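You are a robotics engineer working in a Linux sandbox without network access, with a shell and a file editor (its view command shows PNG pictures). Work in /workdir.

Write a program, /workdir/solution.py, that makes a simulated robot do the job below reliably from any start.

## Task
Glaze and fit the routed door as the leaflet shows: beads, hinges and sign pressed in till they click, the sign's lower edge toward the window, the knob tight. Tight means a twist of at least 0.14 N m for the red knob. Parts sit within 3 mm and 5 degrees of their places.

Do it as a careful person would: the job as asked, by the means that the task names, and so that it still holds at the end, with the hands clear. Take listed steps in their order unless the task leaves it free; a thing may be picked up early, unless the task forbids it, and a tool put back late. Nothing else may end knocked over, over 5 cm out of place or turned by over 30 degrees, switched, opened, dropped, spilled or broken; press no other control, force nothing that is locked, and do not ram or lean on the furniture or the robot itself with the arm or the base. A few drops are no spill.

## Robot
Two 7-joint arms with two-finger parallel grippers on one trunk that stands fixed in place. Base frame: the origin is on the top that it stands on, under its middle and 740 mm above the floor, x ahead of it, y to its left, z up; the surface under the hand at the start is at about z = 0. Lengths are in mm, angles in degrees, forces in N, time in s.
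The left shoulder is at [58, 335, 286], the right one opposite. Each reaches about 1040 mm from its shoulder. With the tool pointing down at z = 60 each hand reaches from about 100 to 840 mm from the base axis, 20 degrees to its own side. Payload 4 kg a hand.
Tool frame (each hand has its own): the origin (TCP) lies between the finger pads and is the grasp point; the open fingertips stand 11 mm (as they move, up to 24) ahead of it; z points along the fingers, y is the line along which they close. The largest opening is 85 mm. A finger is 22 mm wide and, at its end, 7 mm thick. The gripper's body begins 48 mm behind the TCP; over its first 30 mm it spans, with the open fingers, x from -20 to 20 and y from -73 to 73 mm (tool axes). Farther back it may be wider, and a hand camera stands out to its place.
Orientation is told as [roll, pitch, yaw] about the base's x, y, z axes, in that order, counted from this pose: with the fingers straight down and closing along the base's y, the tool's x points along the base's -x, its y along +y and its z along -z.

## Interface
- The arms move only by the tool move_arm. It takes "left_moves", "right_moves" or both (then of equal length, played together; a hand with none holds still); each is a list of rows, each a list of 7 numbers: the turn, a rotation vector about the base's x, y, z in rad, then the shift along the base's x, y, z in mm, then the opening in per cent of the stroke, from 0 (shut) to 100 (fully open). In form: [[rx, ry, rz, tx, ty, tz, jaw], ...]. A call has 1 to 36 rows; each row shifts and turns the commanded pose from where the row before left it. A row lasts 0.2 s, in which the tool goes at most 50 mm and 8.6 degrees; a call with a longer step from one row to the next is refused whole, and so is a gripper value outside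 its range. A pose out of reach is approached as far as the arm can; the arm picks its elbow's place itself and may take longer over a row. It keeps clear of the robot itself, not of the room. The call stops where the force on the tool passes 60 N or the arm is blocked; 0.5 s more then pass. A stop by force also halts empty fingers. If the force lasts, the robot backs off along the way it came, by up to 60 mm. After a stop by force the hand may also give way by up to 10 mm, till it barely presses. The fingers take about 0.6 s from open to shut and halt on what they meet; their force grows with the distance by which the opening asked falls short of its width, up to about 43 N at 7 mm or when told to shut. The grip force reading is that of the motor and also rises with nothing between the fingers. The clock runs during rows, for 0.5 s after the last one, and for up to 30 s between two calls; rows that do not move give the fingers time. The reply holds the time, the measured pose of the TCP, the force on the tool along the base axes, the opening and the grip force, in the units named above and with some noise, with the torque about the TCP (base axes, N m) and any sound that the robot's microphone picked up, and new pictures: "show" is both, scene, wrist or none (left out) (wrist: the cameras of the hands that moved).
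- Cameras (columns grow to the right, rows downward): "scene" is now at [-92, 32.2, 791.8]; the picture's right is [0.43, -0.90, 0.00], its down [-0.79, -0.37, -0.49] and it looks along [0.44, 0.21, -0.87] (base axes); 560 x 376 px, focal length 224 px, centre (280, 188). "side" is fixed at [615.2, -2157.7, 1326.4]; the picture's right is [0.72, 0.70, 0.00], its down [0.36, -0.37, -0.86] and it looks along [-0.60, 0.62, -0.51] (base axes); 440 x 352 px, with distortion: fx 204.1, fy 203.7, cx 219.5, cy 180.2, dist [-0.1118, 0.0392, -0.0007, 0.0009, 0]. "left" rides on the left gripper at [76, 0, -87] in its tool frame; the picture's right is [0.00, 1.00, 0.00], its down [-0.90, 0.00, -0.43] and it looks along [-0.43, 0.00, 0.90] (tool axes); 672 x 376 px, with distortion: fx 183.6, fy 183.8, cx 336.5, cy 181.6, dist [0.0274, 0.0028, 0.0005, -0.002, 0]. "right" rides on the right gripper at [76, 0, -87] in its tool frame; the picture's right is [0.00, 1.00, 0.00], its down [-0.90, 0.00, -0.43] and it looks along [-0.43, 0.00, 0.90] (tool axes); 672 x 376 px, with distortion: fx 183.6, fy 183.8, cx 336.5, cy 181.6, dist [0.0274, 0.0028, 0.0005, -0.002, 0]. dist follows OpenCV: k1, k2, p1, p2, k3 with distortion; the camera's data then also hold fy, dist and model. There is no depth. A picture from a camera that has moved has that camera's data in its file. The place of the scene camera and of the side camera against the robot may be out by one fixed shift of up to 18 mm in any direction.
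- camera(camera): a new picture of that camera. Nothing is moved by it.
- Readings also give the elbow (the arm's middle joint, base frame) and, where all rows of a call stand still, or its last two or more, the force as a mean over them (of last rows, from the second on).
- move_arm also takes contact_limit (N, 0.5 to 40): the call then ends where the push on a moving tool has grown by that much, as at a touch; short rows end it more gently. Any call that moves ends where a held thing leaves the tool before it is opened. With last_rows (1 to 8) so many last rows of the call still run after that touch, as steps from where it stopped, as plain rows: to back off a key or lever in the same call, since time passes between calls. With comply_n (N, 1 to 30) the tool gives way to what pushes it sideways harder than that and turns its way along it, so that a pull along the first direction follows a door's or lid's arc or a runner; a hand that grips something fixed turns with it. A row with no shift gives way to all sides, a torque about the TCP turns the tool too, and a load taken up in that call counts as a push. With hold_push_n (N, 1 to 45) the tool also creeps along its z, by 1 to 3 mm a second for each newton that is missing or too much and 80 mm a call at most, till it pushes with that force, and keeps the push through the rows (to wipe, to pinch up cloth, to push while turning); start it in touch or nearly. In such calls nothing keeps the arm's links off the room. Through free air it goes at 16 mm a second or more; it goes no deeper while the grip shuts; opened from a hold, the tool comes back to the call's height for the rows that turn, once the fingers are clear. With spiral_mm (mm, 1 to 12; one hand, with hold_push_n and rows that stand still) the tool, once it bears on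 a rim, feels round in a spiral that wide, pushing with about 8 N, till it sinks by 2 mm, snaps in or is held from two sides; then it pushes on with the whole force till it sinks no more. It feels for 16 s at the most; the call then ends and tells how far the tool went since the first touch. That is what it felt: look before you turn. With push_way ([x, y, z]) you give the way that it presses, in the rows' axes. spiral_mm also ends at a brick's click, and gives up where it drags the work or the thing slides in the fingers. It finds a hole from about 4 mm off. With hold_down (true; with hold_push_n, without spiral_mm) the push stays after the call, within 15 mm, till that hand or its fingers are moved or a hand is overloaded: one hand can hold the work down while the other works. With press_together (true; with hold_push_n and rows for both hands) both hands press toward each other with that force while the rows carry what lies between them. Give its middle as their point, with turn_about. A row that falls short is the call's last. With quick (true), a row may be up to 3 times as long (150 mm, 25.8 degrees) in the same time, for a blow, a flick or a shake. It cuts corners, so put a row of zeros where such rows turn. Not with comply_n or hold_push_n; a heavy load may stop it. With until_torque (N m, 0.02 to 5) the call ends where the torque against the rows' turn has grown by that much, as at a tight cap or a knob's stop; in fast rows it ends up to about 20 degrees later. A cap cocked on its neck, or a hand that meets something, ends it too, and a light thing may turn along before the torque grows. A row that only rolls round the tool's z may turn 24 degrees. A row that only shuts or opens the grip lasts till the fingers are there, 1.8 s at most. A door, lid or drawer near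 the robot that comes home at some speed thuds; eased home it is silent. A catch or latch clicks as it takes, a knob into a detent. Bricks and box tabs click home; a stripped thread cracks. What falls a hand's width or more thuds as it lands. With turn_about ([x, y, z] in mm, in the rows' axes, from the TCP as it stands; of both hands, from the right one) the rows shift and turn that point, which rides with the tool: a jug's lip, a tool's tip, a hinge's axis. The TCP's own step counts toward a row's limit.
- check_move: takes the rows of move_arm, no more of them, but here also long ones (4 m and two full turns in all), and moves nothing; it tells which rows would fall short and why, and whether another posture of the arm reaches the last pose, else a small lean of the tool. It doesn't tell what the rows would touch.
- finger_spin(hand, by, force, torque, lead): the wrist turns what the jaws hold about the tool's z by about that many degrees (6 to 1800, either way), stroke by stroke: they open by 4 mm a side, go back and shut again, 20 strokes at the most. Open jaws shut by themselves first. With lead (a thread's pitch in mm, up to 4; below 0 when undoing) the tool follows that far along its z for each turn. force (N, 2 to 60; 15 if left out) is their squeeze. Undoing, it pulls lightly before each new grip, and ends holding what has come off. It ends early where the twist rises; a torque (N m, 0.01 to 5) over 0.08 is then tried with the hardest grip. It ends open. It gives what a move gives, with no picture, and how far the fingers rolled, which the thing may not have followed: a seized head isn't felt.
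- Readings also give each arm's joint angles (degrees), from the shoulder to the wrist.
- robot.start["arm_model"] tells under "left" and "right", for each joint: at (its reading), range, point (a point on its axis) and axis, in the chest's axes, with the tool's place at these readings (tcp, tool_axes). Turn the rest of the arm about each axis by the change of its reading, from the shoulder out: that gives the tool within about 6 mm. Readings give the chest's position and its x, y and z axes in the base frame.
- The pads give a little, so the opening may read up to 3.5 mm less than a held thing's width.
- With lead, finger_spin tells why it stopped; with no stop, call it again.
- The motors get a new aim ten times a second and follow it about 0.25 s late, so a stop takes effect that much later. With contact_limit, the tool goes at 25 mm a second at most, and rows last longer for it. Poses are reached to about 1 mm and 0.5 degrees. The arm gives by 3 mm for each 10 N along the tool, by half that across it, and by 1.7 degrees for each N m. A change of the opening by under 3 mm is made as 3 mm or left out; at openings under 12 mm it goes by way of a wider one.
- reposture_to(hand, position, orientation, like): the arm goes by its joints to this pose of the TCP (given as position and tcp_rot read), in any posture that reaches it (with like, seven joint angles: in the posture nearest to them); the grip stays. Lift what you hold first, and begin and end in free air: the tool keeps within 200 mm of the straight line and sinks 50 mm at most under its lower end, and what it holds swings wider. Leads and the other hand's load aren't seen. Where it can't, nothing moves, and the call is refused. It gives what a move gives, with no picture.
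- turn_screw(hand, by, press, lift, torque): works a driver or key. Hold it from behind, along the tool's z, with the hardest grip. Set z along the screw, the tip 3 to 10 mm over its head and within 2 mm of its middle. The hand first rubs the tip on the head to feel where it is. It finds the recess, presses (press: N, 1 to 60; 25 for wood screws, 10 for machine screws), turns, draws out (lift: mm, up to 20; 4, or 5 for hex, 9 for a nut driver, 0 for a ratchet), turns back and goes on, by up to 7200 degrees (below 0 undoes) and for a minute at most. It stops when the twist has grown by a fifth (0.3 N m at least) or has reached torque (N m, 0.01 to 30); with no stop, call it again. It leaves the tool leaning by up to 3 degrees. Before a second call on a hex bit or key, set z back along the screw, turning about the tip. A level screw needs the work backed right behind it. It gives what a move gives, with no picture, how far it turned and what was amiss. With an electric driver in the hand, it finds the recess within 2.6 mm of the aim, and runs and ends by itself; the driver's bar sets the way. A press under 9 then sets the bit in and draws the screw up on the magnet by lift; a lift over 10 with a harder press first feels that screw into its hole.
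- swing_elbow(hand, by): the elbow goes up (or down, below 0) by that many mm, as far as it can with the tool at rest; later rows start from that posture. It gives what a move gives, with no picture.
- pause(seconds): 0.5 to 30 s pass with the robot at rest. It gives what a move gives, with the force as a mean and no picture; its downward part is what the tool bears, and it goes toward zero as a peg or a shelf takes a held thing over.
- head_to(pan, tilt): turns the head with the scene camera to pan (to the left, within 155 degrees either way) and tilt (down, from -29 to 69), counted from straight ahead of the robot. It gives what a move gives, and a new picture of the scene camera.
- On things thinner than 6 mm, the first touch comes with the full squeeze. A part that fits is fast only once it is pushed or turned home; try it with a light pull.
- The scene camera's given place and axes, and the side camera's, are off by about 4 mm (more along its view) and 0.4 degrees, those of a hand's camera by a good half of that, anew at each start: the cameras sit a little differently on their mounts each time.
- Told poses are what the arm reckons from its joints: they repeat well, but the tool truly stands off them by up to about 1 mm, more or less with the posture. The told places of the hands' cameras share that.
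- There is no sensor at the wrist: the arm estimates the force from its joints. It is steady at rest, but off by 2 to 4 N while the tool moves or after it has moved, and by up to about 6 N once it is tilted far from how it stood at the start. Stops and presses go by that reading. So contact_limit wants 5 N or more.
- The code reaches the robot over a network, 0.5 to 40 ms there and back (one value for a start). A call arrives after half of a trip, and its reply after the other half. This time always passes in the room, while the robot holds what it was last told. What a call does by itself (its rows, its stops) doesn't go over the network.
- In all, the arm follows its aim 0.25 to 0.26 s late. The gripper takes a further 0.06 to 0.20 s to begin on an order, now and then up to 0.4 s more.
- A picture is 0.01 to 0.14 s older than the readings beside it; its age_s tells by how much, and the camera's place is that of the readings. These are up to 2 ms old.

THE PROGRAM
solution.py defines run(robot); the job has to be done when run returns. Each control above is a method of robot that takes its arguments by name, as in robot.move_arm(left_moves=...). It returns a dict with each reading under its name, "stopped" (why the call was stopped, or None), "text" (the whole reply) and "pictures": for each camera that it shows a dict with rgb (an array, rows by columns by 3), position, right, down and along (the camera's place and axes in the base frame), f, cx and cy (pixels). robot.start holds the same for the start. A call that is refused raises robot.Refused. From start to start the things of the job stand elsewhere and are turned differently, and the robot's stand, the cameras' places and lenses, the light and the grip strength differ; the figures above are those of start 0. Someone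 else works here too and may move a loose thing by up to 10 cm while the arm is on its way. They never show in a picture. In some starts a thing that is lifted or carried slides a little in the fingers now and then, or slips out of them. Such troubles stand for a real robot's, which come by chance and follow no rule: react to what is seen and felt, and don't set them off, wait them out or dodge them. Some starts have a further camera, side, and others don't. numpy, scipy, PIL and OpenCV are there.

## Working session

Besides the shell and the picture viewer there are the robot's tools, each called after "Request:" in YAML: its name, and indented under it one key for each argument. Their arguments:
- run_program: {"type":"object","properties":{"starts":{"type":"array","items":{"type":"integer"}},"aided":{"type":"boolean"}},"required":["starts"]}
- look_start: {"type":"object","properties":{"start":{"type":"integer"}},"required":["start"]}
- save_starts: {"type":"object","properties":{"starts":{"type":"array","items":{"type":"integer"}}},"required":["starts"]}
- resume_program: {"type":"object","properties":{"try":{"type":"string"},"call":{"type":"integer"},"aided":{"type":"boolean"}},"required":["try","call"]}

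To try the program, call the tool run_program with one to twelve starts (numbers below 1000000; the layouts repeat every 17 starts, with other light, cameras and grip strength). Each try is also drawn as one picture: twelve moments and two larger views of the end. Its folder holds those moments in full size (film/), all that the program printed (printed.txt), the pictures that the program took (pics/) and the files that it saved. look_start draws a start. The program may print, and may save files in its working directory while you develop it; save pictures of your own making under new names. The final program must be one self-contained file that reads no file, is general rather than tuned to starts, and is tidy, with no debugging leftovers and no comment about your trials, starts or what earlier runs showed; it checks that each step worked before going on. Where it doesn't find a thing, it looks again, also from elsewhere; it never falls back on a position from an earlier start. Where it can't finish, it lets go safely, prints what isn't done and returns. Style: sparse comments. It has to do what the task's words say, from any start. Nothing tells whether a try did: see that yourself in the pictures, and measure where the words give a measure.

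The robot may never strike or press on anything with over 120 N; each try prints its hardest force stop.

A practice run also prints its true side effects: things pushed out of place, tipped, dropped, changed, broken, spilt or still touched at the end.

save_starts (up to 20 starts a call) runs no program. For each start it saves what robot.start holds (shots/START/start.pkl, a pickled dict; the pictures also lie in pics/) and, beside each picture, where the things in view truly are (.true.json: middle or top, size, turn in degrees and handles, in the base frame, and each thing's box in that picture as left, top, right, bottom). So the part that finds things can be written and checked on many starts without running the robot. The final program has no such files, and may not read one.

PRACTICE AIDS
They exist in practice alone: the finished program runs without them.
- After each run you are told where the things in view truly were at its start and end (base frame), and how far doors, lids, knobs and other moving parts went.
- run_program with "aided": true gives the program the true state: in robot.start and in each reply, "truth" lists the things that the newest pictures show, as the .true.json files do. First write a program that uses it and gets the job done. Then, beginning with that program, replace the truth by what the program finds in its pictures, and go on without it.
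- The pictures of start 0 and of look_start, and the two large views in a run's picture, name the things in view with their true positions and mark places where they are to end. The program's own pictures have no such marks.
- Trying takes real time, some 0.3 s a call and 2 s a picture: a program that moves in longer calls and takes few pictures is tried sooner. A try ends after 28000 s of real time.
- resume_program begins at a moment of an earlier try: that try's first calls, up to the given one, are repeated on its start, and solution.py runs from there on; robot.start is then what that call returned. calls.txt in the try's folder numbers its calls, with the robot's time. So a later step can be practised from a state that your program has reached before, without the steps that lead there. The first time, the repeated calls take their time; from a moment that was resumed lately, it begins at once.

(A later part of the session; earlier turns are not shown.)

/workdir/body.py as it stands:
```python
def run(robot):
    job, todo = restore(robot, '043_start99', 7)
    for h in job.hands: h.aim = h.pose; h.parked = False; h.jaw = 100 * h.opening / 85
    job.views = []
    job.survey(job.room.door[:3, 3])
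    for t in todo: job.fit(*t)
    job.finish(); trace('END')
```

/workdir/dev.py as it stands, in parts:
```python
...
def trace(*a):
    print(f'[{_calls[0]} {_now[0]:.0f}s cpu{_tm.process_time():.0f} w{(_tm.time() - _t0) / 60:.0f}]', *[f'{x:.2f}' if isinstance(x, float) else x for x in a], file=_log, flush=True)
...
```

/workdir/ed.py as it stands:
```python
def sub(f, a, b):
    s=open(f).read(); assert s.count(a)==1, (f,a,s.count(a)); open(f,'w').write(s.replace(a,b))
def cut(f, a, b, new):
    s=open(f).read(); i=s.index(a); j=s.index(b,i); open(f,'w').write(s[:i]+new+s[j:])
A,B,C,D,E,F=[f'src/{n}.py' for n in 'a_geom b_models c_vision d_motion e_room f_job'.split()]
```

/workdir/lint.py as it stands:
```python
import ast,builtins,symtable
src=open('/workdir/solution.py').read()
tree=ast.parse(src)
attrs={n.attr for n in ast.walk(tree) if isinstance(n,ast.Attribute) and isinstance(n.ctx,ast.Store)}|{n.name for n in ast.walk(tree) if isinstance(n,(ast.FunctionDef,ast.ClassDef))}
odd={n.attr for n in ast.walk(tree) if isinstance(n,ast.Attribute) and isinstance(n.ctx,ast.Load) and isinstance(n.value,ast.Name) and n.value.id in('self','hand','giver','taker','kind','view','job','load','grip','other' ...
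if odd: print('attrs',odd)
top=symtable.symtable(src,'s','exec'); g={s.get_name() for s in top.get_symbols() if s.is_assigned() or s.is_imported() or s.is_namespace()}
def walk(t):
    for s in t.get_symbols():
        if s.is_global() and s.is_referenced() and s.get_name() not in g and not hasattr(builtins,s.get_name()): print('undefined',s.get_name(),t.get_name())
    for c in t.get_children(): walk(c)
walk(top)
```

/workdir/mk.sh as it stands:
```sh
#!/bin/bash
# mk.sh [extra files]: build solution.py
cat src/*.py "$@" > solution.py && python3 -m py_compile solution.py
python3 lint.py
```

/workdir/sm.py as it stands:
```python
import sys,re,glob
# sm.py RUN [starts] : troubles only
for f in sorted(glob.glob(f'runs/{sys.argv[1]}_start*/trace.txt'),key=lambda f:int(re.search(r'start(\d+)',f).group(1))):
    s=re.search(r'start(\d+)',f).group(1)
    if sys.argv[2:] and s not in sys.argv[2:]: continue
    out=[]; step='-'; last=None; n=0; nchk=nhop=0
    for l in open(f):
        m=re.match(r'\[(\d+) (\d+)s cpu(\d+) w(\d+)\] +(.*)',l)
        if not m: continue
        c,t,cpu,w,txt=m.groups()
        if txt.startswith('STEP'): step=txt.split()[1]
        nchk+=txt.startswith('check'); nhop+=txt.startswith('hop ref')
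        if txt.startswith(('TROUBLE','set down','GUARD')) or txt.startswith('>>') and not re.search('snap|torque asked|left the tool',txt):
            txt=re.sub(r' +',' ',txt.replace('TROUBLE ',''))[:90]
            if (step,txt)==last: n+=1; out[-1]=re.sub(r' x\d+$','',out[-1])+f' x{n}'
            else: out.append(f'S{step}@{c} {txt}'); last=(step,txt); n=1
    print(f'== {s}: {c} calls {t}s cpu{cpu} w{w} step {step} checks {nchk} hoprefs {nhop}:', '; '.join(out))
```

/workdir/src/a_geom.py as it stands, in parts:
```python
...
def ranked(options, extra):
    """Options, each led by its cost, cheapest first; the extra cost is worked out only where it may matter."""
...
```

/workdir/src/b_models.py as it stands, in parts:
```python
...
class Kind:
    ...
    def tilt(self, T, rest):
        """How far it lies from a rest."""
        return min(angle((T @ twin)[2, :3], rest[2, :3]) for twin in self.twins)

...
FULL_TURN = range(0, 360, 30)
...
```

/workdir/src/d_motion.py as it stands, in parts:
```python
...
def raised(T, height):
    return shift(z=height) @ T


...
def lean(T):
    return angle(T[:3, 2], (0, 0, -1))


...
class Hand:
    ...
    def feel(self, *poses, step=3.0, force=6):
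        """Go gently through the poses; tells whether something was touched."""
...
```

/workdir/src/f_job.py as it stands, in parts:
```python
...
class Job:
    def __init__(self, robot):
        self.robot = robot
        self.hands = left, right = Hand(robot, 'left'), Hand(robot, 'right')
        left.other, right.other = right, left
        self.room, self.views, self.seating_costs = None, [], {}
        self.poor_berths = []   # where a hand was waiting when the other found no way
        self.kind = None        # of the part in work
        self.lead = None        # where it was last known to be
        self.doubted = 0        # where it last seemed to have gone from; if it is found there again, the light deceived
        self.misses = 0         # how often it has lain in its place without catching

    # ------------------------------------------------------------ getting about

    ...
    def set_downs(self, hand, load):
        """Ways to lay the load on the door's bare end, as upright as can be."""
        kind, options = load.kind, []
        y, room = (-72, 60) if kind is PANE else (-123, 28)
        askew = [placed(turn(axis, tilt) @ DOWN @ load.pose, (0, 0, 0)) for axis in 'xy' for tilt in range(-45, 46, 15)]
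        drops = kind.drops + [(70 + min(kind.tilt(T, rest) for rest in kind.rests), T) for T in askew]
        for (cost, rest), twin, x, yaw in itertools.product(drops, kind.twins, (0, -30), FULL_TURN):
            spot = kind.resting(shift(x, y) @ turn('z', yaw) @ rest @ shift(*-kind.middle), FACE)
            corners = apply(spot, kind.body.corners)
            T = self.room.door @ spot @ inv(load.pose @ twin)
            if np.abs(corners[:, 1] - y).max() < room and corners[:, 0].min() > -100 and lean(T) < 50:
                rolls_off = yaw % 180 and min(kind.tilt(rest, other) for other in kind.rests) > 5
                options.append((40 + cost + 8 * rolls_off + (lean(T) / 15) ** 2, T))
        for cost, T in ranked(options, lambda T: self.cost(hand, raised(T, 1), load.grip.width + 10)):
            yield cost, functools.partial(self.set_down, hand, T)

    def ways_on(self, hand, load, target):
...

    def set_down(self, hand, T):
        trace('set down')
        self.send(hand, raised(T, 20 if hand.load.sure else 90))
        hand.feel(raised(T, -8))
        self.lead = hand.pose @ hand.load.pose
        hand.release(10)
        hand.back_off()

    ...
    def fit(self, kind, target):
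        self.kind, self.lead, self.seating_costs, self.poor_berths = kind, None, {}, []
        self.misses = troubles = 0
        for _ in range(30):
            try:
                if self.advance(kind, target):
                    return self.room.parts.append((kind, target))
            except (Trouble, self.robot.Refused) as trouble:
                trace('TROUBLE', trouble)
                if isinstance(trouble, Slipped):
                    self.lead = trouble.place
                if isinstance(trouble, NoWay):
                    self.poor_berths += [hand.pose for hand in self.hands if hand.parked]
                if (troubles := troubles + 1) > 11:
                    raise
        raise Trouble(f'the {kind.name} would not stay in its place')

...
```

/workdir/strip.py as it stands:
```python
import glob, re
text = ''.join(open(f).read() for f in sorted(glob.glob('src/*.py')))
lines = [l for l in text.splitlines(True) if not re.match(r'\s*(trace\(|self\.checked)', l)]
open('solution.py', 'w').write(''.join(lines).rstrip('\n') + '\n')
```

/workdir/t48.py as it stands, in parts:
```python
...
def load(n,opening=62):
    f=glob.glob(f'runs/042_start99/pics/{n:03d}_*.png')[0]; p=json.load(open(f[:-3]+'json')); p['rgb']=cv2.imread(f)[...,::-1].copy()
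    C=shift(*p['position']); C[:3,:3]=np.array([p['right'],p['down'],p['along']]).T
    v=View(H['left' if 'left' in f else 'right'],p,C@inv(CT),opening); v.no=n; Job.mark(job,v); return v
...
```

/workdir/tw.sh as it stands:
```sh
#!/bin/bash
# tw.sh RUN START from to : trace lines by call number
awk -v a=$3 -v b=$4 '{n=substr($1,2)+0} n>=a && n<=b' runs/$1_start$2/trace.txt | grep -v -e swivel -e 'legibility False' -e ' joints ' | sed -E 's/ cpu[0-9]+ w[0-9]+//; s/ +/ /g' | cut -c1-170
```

```bash
cd /workdir; python3 sm.py 044; ./tw.sh 044 99 0 420 | grep -e found -e pick -e pregrasp -e TROUBLE -e 'set down' -e STEP
```

```text
== 99: 492 calls 1911s cpu89 w31 step 8 checks 0 hoprefs 0: S7@31 the hinge has moved; S7@54 set down x12; S7@303 the hinge slipped out of the left hand; S7@325 the hinge has moved; S7@345 set down; S7@402 >> the left tool went since the first touch: [3.5, 0.6, 0.0]
[8 1031s] STEP 7 hinge
[25 1048s] found hinge [349.62 203.79 36.27] [ 114.2 -113.91 24.27] like 0.82 [503, 504, 505] 
[25 1048s] pick left cost 96.57 lean 36.00 at 6.27 fits False 62
[31 1060s] pregrasp 506 [-1.55 -0.22 1.31 0.02 0.17 0.05] like 0.58 0.61
[31 1060s] TROUBLE the hinge has moved
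[45 1077s] found hinge [349.31 203.76 36.27] [ 114.67 -113.51 24.37] like 0.81 [507, 508, 509] 
[45 1077s] pick left cost 96.57 lean 36.00 at 6.27 fits False 62
[51 1090s] pregrasp 510 [-1.7 -0.21 1.37 -0.34 0.14 -0.47] like 0.64 0.65
[54 1095s] set down
[85 1136s] found hinge [338.21 62.75 19.21] [152.54 80.1 -19.23] like 0.84 [514, 515, 516] 
[85 1136s] pick left cost 70.84 lean 21.64 at 1.28 fits False 62
[91 1146s] pregrasp 517 [ 0.4 -0.09 0.15 0.02 0.01 -0.07] like 0.94 0.94
[94 1152s] set down
[115 1179s] found hinge [345.35 185.27 36.27] [ -3.24 -155.97 -0.69] like 0.88 [518, 519, 520] 
[115 1179s] pick left cost 105.09 lean 0.00 at 16.38 fits False 62
[118 1185s] pregrasp 521 [-0.62 0.25 -0.09 -0.01 -0.03 0.61] like 0.95 0.94
[121 1190s] set down
[135 1205s] found hinge [367.35 186.01 36.27] [ 0.83 -156. 0.18] like 0.87 [522, 523, 524] 
[135 1205s] pick left cost 105.11 lean 0.00 at 16.38 fits False 62
[138 1211s] pregrasp 525 [-0.72 0.24 -0.06 -0. -0. 0.18] like 0.97 0.94
[141 1216s] set down
[155 1232s] found hinge [367.66 186.35 36.27] [ 0.7 -156. 0.15] like 0.88 [526, 527, 528] 
[155 1232s] pick left cost 105.11 lean 0.00 at 16.38 fits False 62
[158 1237s] pregrasp 529 [-0.65 -0.02 -0.17 0.01 -0.05 0.24] like 0.96 0.95
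[161 1242s] set down
[175 1258s] found hinge [367.57 186.19 36.27] [ 0.18 -156. 0.04] like 0.87 [530, 531, 532] 
[175 1258s] pick left cost 105.10 lean 0.00 at 16.38 fits False 62
[178 1264s] pregrasp 533 [-0.19 -0.15 -0.22 0.01 -0.09 -0.29] like 0.94 0.95
[181 1269s] set down
[195 1284s] found hinge [367.22 186.81 36.27] [ 0.34 -156. 0.07] like 0.87 [534, 535, 536] 
[195 1284s] pick left cost 105.10 lean 0.00 at 16.38 fits False 62
[198 1290s] pregrasp 537 [-0.26 -0.16 -0.15 0. -0.05 0.32] like 0.95 0.95
[201 1295s] set down
[215 1311s] found hinge [368. 186.48 36.27] [ 0.25 -156. 0.05] like 0.87 [538, 539, 540] 
[215 1311s] pick left cost 105.10 lean 0.00 at 16.38 fits False 62
[218 1317s] pregrasp 541 [-0.47 -0.01 -0.09 -0.01 -0.03 -0.27] like 0.95 0.94
[221 1322s] set down
[235 1338s] found hinge [366.87 186.41 36.27] [ 0.46 -156. 0.1 ] like 0.88 [542, 543, 544] 
[235 1338s] pick left cost 105.10 lean 0.00 at 16.38 fits False 62
[238 1343s] pregrasp 545 [-0.75 -0.09 -0.16 -0. -0.05 0.09] like 0.97 0.95
[241 1348s] set down
[255 1364s] found hinge [367.76 186.43 36.27] [ 0.81 -156. 0.17] like 0.88 [546, 547, 548] 
[255 1364s] pick left cost 105.11 lean 0.00 at 16.38 fits False 62
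[258 1369s] pregrasp 549 [-0.34 -0.12 0.01 -0. 0.04 0.4 ] like 0.94 0.93
[261 1374s] set down
[275 1390s] found hinge [367.33 186.34 36.27] [ 0.59 -156. 0.13] like 0.87 [550, 551, 552] 
[275 1390s] pick left cost 105.11 lean 0.00 at 16.38 fits False 62
[278 1396s] pregrasp 553 [-0.6 -0.05 -0.11 0.01 -0.03 0.02] like 0.97 0.95
[281 1401s] set down
[295 1416s] found hinge [367.12 185.93 36.27] [ 0.63 -156. 0.13] like 0.88 [554, 555, 556] 
[295 1416s] pick left cost 105.11 lean 0.00 at 16.38 fits False 62
[298 1422s] pregrasp 557 [-0.17 0.09 -0.14 -0. -0.05 -0.15] like 0.97 0.93
[301 1427s] set down
[303 1428s] TROUBLE the hinge slipped out of the left hand
[312 1437s] found hinge [333.04 176.31 36.27] [ -19.95 -154.86 -4.24] like 0.87 [558, 559, 560] 
[312 1437s] pick right cost 88.74 lean 36.00 at 5.23 fits False 62
[325 1461s] pregrasp 561 [ 3.65 0.6 -2.38 -0.27 0.17 -0.36] like 0.58 0.60
[325 1461s] TROUBLE the hinge has moved
[337 1473s] found hinge [333.27 175.43 36.27] [ -21. -154.74 -4.46] like 0.91 [562, 563, 564] 
[337 1473s] pick right cost 86.01 lean 36.00 at 5.23 fits False 62
[342 1481s] pregrasp 565 [ 1.15 0.28 -0.8 -0.09 0.01 -0.13] like 0.64 0.66
[345 1486s] set down
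[389 1547s] found hinge [307.87 187.7 34.16] [ 0.17 24.8 -0.79] like 0.93 [569, 570, 571] 
[389 1547s] pick left cost 2.11 lean 18.80 at -2.35 fits True 54
[394 1557s] pregrasp 572 [ 2.33 0.1 -0.61 -0.39 -0.05 -1.07] like 0.84 0.89
[405 1590s] STEP 8 knob
[414 1600s] found knob [237.7 -17.36 -0. ] [-0. -0. 8.14] like 0.98 [574, 575, 576] 
[414 1600s] pick right cost 1.41 lean 0.00 at 0.00 fits True 46
```

```bash
cd /workdir && cat > e.py <<'E'
from ed import *
sub(F, """        for (cost, rest), twin, x, yaw in itertools.product(drops, kind.twins, (0, -30), FULL_TURN):
""", """        for (n, (cost, rest)), twin, x, yaw in itertools.product(enumerate(drops), kind.twins, (0, -30), FULL_TURN):
""")
sub(F, """                options.append((40 + cost + 8 * rolls_off + (lean(T) / 15) ** 2, T))
        for cost, T in ranked(options, lambda T: self.cost(hand, raised(T, 1), load.grip.width + 10)):
            yield cost, functools.partial(self.set_down, hand, T)
""", """                way = n, yaw % 180
                options.append((40 + cost + 8 * rolls_off + 10 * self.laid.count(way) + (lean(T) / 15) ** 2, T, way))
        for cost, T, way in ranked(options, lambda T, _: self.cost(hand, raised(T, 1), load.grip.width + 10)):
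            yield cost, functools.partial(self.set_down, hand, T, way)
""")
sub(F, """    def set_down(self, hand, T):
""", """    def set_down(self, hand, T, way):
""")
sub(F, """        trace('set down')
""", """        trace('set down', way, lean(T))
""")
sub(F, """        hand.feel(raised(T, -8))
        self.lead = hand.pose @ hand.load.pose
""", """        self.laid.append(way)
        hand.feel(raised(T, -8))
        self.lead = hand.pose @ hand.load.pose
""")
sub(F, """        self.misses = 0         # how often it has lain in its place without catching
""", """        self.misses = 0         # how often it has lain in its place without catching
        self.laid = []          # the ways in which it has been laid down for a new grip
""")
sub(F, """        self.kind, self.lead, self.seating_costs, self.poor_berths = kind, None, {}, []
""", """        self.kind, self.lead, self.seating_costs, self.poor_berths, self.laid = kind, None, {}, [], []
""")
E
python3 e.py && ./mk.sh dev.py body.py; wc -l runs/044_start99/calls.txt; awk '$2>1172 && $2<1182' runs/044_start99/calls.txt; ls runs/044_start99/pics | grep png | sort -n | awk -F_ '$1>740 && $1<770' | tr '\n' ' '
```

```text
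1134 runs/044_start99/calls.txt
750 1172.4 s move_arm
751 1173.1 s move_arm
752 1173.2 s check_move
753 1175.5 s move_arm
754 1176.2 s move_arm
755 1176.3 s check_move
756 1178.3 s move_arm
757 1179.0 s move_arm
743_left.png 749_left.png 769_left.png 
```

Request:
resume_program:
  try: "044_start99"
  call: 757

```text
start 99: the program ran to its end; ended at 1769 s after 270 calls; force stops 0; side effects: none; picture: runs/045_start99/film.png
truly, at the start (base frame, mm): window pane middle [512.0, 569.0, 21.0], turned 177.0 degrees; long glazing bead middle [295.0, 131.0, 6.0], turned -177.0 degrees; long glazing bead middle [340.0, 45.0, 6.0], turned -177.0 degrees; short glazing bead middle [397.0, -33.0, 6.0], turned -113.0 degrees; short glazing bead middle [165.0, -82.0, 6.0], turned 114.0 degrees; knock-in hinge middle [181.0, 402.0, 13.0], turned -86.0 degrees; knock-in hinge middle [307.0, 827.0, 13.0], turned 81.0 degrees; red knob middle [238.0, -18.0, 16.0], turned -86.0 degrees; leaflet middle [603.0, 225.0, 133.0], turned -87.0 degrees; pane rest middle [447.0, 551.0, 7.0], turned -2.0 degrees; end board middle [360.0, -166.0, 46.0], turned -90.0 degrees; routed door frame middle [350.0, 310.0, 21.0], turned -90.0 degrees; end board middle [360.0, -210.0, 46.0], turned -90.0 degrees; hinge block middle [390.0, 700.0, 8.0], turned -90.0 degrees; grooved shelf middle [360.0, -254.0, 42.0], turned -90.0 degrees
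truly, at the end (base frame, mm): window pane middle [351.0, 310.0, 21.0], turned 90.0 degrees; long glazing bead middle [402.0, 310.0, 25.0], turned 90.0 degrees; long glazing bead middle [298.0, 311.0, 25.0], turned 90.0 degrees; short glazing bead middle [350.0, 221.0, 25.0], turned -90.0 degrees; short glazing bead middle [351.0, 399.0, 25.0], turned -90.0 degrees; first aid sign middle [351.0, 433.0, 27.0], turned -90.0 degrees; knock-in hinge middle [437.0, 395.0, 31.0], turned -91.0 degrees; knock-in hinge middle [436.0, 225.0, 31.0], turned -90.0 degrees; red knob middle [270.0, 311.0, 40.0], turned -91.0 degrees; guard rail middle [200.0, -675.0, 6.0], turned 0.0 degrees; guard rail middle [245.0, -580.0, 6.0], turned 0.0 degrees; hinge block middle [390.0, 700.0, 8.0], turned -90.0 degrees; guard rail middle [200.0, -485.0, 6.0], turned 0.0 degrees; pane rest middle [447.0, 551.0, 7.0], turned -2.0 degrees; door rest middle [360.0, -845.0, 9.0], turned 0.0 degrees; plain side middle [360.0, -386.0, 41.0], turned 180.0 degrees
```

```bash
cd /workdir; ./tw.sh 045 99 0 420 | grep -e found -e pick -e TROUBLE -e 'set down' -e STEP
```

```text
[6 1189s] STEP 7 hinge
[17 1203s] found hinge [345.65 185.18 36.27] [ -3.15 -155.97 -0.67] like 0.90 [502, 503, 504] 
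[17 1203s] pick left cost 105.69 lean 0.00 at 16.38 fits False 62
[25 1219s] set down (8, 0) 0.00
[39 1234s] found hinge [368.34 186.84 36.27] [ -0.09 -156. -0.02] like 0.88 [506, 507, 508] 
[39 1234s] pick left cost 105.10 lean 0.00 at 16.38 fits False 62
[45 1244s] set down (8, 90) 0.00
[61 1264s] found hinge [351.53 203.12 36.27] [ 114.02 -114.06 24.24] like 0.81 [510, 511, 512] 
[61 1264s] pick left cost 96.57 lean 36.00 at 6.27 fits False 62
[67 1276s] TROUBLE the hinge has moved
[81 1293s] found hinge [351.48 203.07 36.27] [ 114.34 -113.79 24.3 ] like 0.81 [514, 515, 516] 
[81 1293s] pick left cost 96.57 lean 36.00 at 6.27 fits False 62
[90 1311s] set down (7, 90) 48.00
[121 1352s] found hinge [351.12 89.52 12.27] [ 113.5 -114.5 24.13] like 0.90 [521, 522, 523] 
[121 1352s] pick left cost 110.33 lean 0.00 at 14.34 fits False 62
[128 1366s] set down (8, 90) 0.00
[142 1381s] found hinge [351.49 203.07 36.27] [ 114.33 -113.8 24.3 ] like 0.81 [525, 526, 527] 
[142 1381s] pick left cost 96.59 lean 36.00 at 6.27 fits False 62
[151 1400s] set down (7, 60) 48.00
[173 1432s] found hinge [373.44 215.99 39.71] [ 29.5 27.18 -121.51] like 0.90 [529, 530, 531] 
[173 1432s] pick left cost 2.67 lean 26.98 at -2.35 fits True 54
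[191 1461s] STEP 8 knob
[200 1471s] found knob [237.7 -17.35 -0. ] [-0. -0. 7.79] like 0.98 [534, 535, 536] 
[200 1471s] pick right cost 1.40 lean 0.00 at 0.00 fits True 46
```

```bash
cd /workdir && cat > e.py <<'E'
from ed import *
sub(F, """                rolls_off = yaw % 180 and min(kind.tilt(rest, other) for other in kind.rests) > 5
                way = n, yaw % 180
                options.append((40 + cost + 8 * rolls_off + 10 * self.laid.count(way) + (lean(T) / 15) ** 2, T, way))
""", """                if yaw % 180 and min(kind.tilt(rest, other) for other in kind.rests) > 5:
                    cost += 24 if yaw < 180 else 8      # it would tip off the door's end, or against the bead
                way = n, yaw % 180
                options.append((40 + cost + 10 * self.laid.count(way) + (lean(T) / 15) ** 2, T, way))
""")
E
python3 e.py && ./mk.sh dev.py body.py; awk '$2>1262 && $2<1267' runs/045_start99/calls.txt
```

```text
817 1262.9 s move_arm
818 1263.6 s move_arm
```

Request:
resume_program:
  try: "045_start99"
  call: 818

```text
start 99: the program ran to its end; ended at 1758 s after 199 calls; force stops 0; side effects: none; picture: runs/046_start99/film.png
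truly, at the start (base frame, mm): window pane middle [512.0, 569.0, 21.0], turned 177.0 degrees; long glazing bead middle [295.0, 131.0, 6.0], turned -177.0 degrees; long glazing bead middle [340.0, 45.0, 6.0], turned -177.0 degrees; short glazing bead middle [397.0, -33.0, 6.0], turned -113.0 degrees; short glazing bead middle [165.0, -82.0, 6.0], turned 114.0 degrees; knock-in hinge middle [181.0, 402.0, 13.0], turned -86.0 degrees; knock-in hinge middle [307.0, 827.0, 13.0], turned 81.0 degrees; red knob middle [238.0, -18.0, 16.0], turned -86.0 degrees; leaflet middle [603.0, 225.0, 133.0], turned -87.0 degrees; pane rest middle [447.0, 551.0, 7.0], turned -2.0 degrees; end board middle [360.0, -166.0, 46.0], turned -90.0 degrees; routed door frame middle [350.0, 310.0, 21.0], turned -90.0 degrees; end board middle [360.0, -210.0, 46.0], turned -90.0 degrees; hinge block middle [390.0, 700.0, 8.0], turned -90.0 degrees; grooved shelf middle [360.0, -254.0, 42.0], turned -90.0 degrees
truly, at the end (base frame, mm): window pane middle [350.0, 310.0, 21.0], turned 90.0 degrees; long glazing bead middle [402.0, 310.0, 25.0], turned 90.0 degrees; long glazing bead middle [297.0, 311.0, 25.0], turned 90.0 degrees; short glazing bead middle [349.0, 221.0, 25.0], turned -90.0 degrees; short glazing bead middle [350.0, 400.0, 25.0], turned -90.0 degrees; first aid sign middle [350.0, 433.0, 27.0], turned -90.0 degrees; knock-in hinge middle [436.0, 395.0, 31.0], turned -90.0 degrees; knock-in hinge middle [436.0, 225.0, 31.0], turned -90.0 degrees; red knob middle [269.0, 311.0, 40.0], turned 119.0 degrees; guard rail middle [200.0, -675.0, 6.0], turned 0.0 degrees; guard rail middle [245.0, -580.0, 6.0], turned 0.0 degrees; hinge block middle [390.0, 700.0, 8.0], turned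 -90.0 degrees; guard rail middle [200.0, -485.0, 6.0], turned 0.0 degrees; pane rest middle [447.0, 551.0, 7.0], turned -2.0 degrees; door rest middle [360.0, -845.0, 9.0], turned 0.0 degrees; plain side middle [360.0, -386.0, 41.0], turned 180.0 degrees
```

```bash
cd /workdir; ./tw.sh 046 99 0 420 | grep -e found -e pick -e TROUBLE -e 'set down' -e STEP -e END
```

```text
[5 1272s] STEP 7 hinge
[14 1282s] found hinge [351.38 201.82 37.3 ] [ 120.66 -116.95 18.57] like 0.83 [502, 503, 504] 
[14 1282s] pick left cost 92.68 lean 40.67 at 1.62 fits False 62
[24 1302s] set down (7, 60) 36.00
[27 1305s] TROUBLE the hinge slipped out of the left hand
[49 1335s] found hinge [332.88 27.29 12.27] [ 99.74 -124.97 21.2 ] like 0.87 [509, 510, 511] 
[49 1335s] pick right cost 85.64 lean 36.00 at 6.27 fits False 62
[65 1367s] set down (7, 0) 48.00
[96 1412s] found hinge [309.93 186.66 34.16] [-0. 24.8 0.01] like 0.86 [513, 514, 515] 
[96 1412s] pick left cost 1.87 lean 18.80 at -2.35 fits True 54
[111 1437s] STEP 8 knob
[120 1446s] found knob [237.7 -17.33 0. ] [-0. -0. 37.98] like 0.96 [518, 519, 520] 
[120 1446s] pick right cost 1.41 lean 0.00 at 0.00 fits True 46
[199 1758s] END
```

```bash
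cd /workdir && cp -r src old/src_046 && python3 strip.py && python3 lint.py && python3 unused.py; python3 -m py_compile solution.py; awk 'length>120' solution.py; grep -n -i "trace\|pickle\|open(\|truth\|debug\|checked\|CREDIT" solution.py; diff old/final_042.py solution.py; cp solution.py old/final_047.py; md5sum solution.py
```

```text
unused def run
unused local sequel {'_opening', '_part'}
offset 0
441a442
>         self.burnt = self.rgb[..., :2].min(2) > 225
611a613,614
>         if colour == 'brass':       # where the picture is burnt out, it can't be told from wood
>             both += 0.7 * np.count_nonzero(drawn & ~shown & view.burnt & view.seen)
1225a1229
>         self.laid = []          # the ways in which it has been laid down for a new grip
1335c1339
<                     + sum(max(0, 90 - apart(base, T)[1]) / 4 for T in shun))
---
>                     + sum(max(0, 90 - apart(base, view.tool)[1]) / 4 + 3 * (view.hand is hand) for view in shun))
1378c1382
<             views += self.inspect(apply(self.room.door, (0, 0, FACE)), spots, 185, [hand], [v.tool for v in views[1:]])
---
>             views += self.inspect(apply(self.room.door, (0, 0, FACE)), spots, 185, [hand], views[1:])
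1421,1422c1425,1426
<             views = self.inspect(point, shun=[T for place, T in tried if np.linalg.norm(place - point) < 60])
<             tried.append((point, views[-1].tool))
---
>             views = self.inspect(point, shun=[view for at, view in tried if np.linalg.norm(at - point) < 60])
>             tried.append((point, views[-1]))
1520c1524
<         for (cost, rest), twin, x, yaw in itertools.product(drops, kind.twins, (0, -30), FULL_TURN):
---
>         for (n, (cost, rest)), twin, x, yaw in itertools.product(enumerate(drops), kind.twins, (0, -30), FULL_TURN):
1525,1528c1529,1534
<                 rolls_off = yaw % 180 and min(kind.tilt(rest, other) for other in kind.rests) > 5
<                 options.append((40 + cost + 8 * rolls_off + (lean(T) / 15) ** 2, T))
<         for cost, T in ranked(options, lambda T: self.cost(hand, raised(T, 1), load.grip.width + 10)):
<             yield cost, functools.partial(self.set_down, hand, T)
---
>                 if yaw % 180 and min(kind.tilt(rest, other) for other in kind.rests) > 5:
>                     cost += 24 if yaw < 180 else 8      # it would tip off the door's end, or against the bead
>                 way = n, yaw % 180
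>                 options.append((40 + cost + 10 * self.laid.count(way) + (lean(T) / 15) ** 2, T, way))
>         for cost, T, way in ranked(options, lambda T, _: self.cost(hand, raised(T, 1), load.grip.width + 10)):
>             yield cost, functools.partial(self.set_down, hand, T, way)
1612c1618
<             if np.linalg.norm(doubted - self.doubted) > 3 or likeness(kind, part, views) < 0.35:
---
>             if np.linalg.norm(doubted - self.doubted) > 3:
1658c1664
<     def set_down(self, hand, T):
---
>     def set_down(self, hand, T, way):
1659a1666
>         self.laid.append(way)
1811c1818
<         self.kind, self.lead, self.seating_costs, self.poor_berths = kind, None, {}, []
---
>         self.kind, self.lead, self.seating_costs, self.poor_berths, self.laid = kind, None, {}, [], []
b7569d71f3dab60c41d98f2a8d17baf3  solution.py
```

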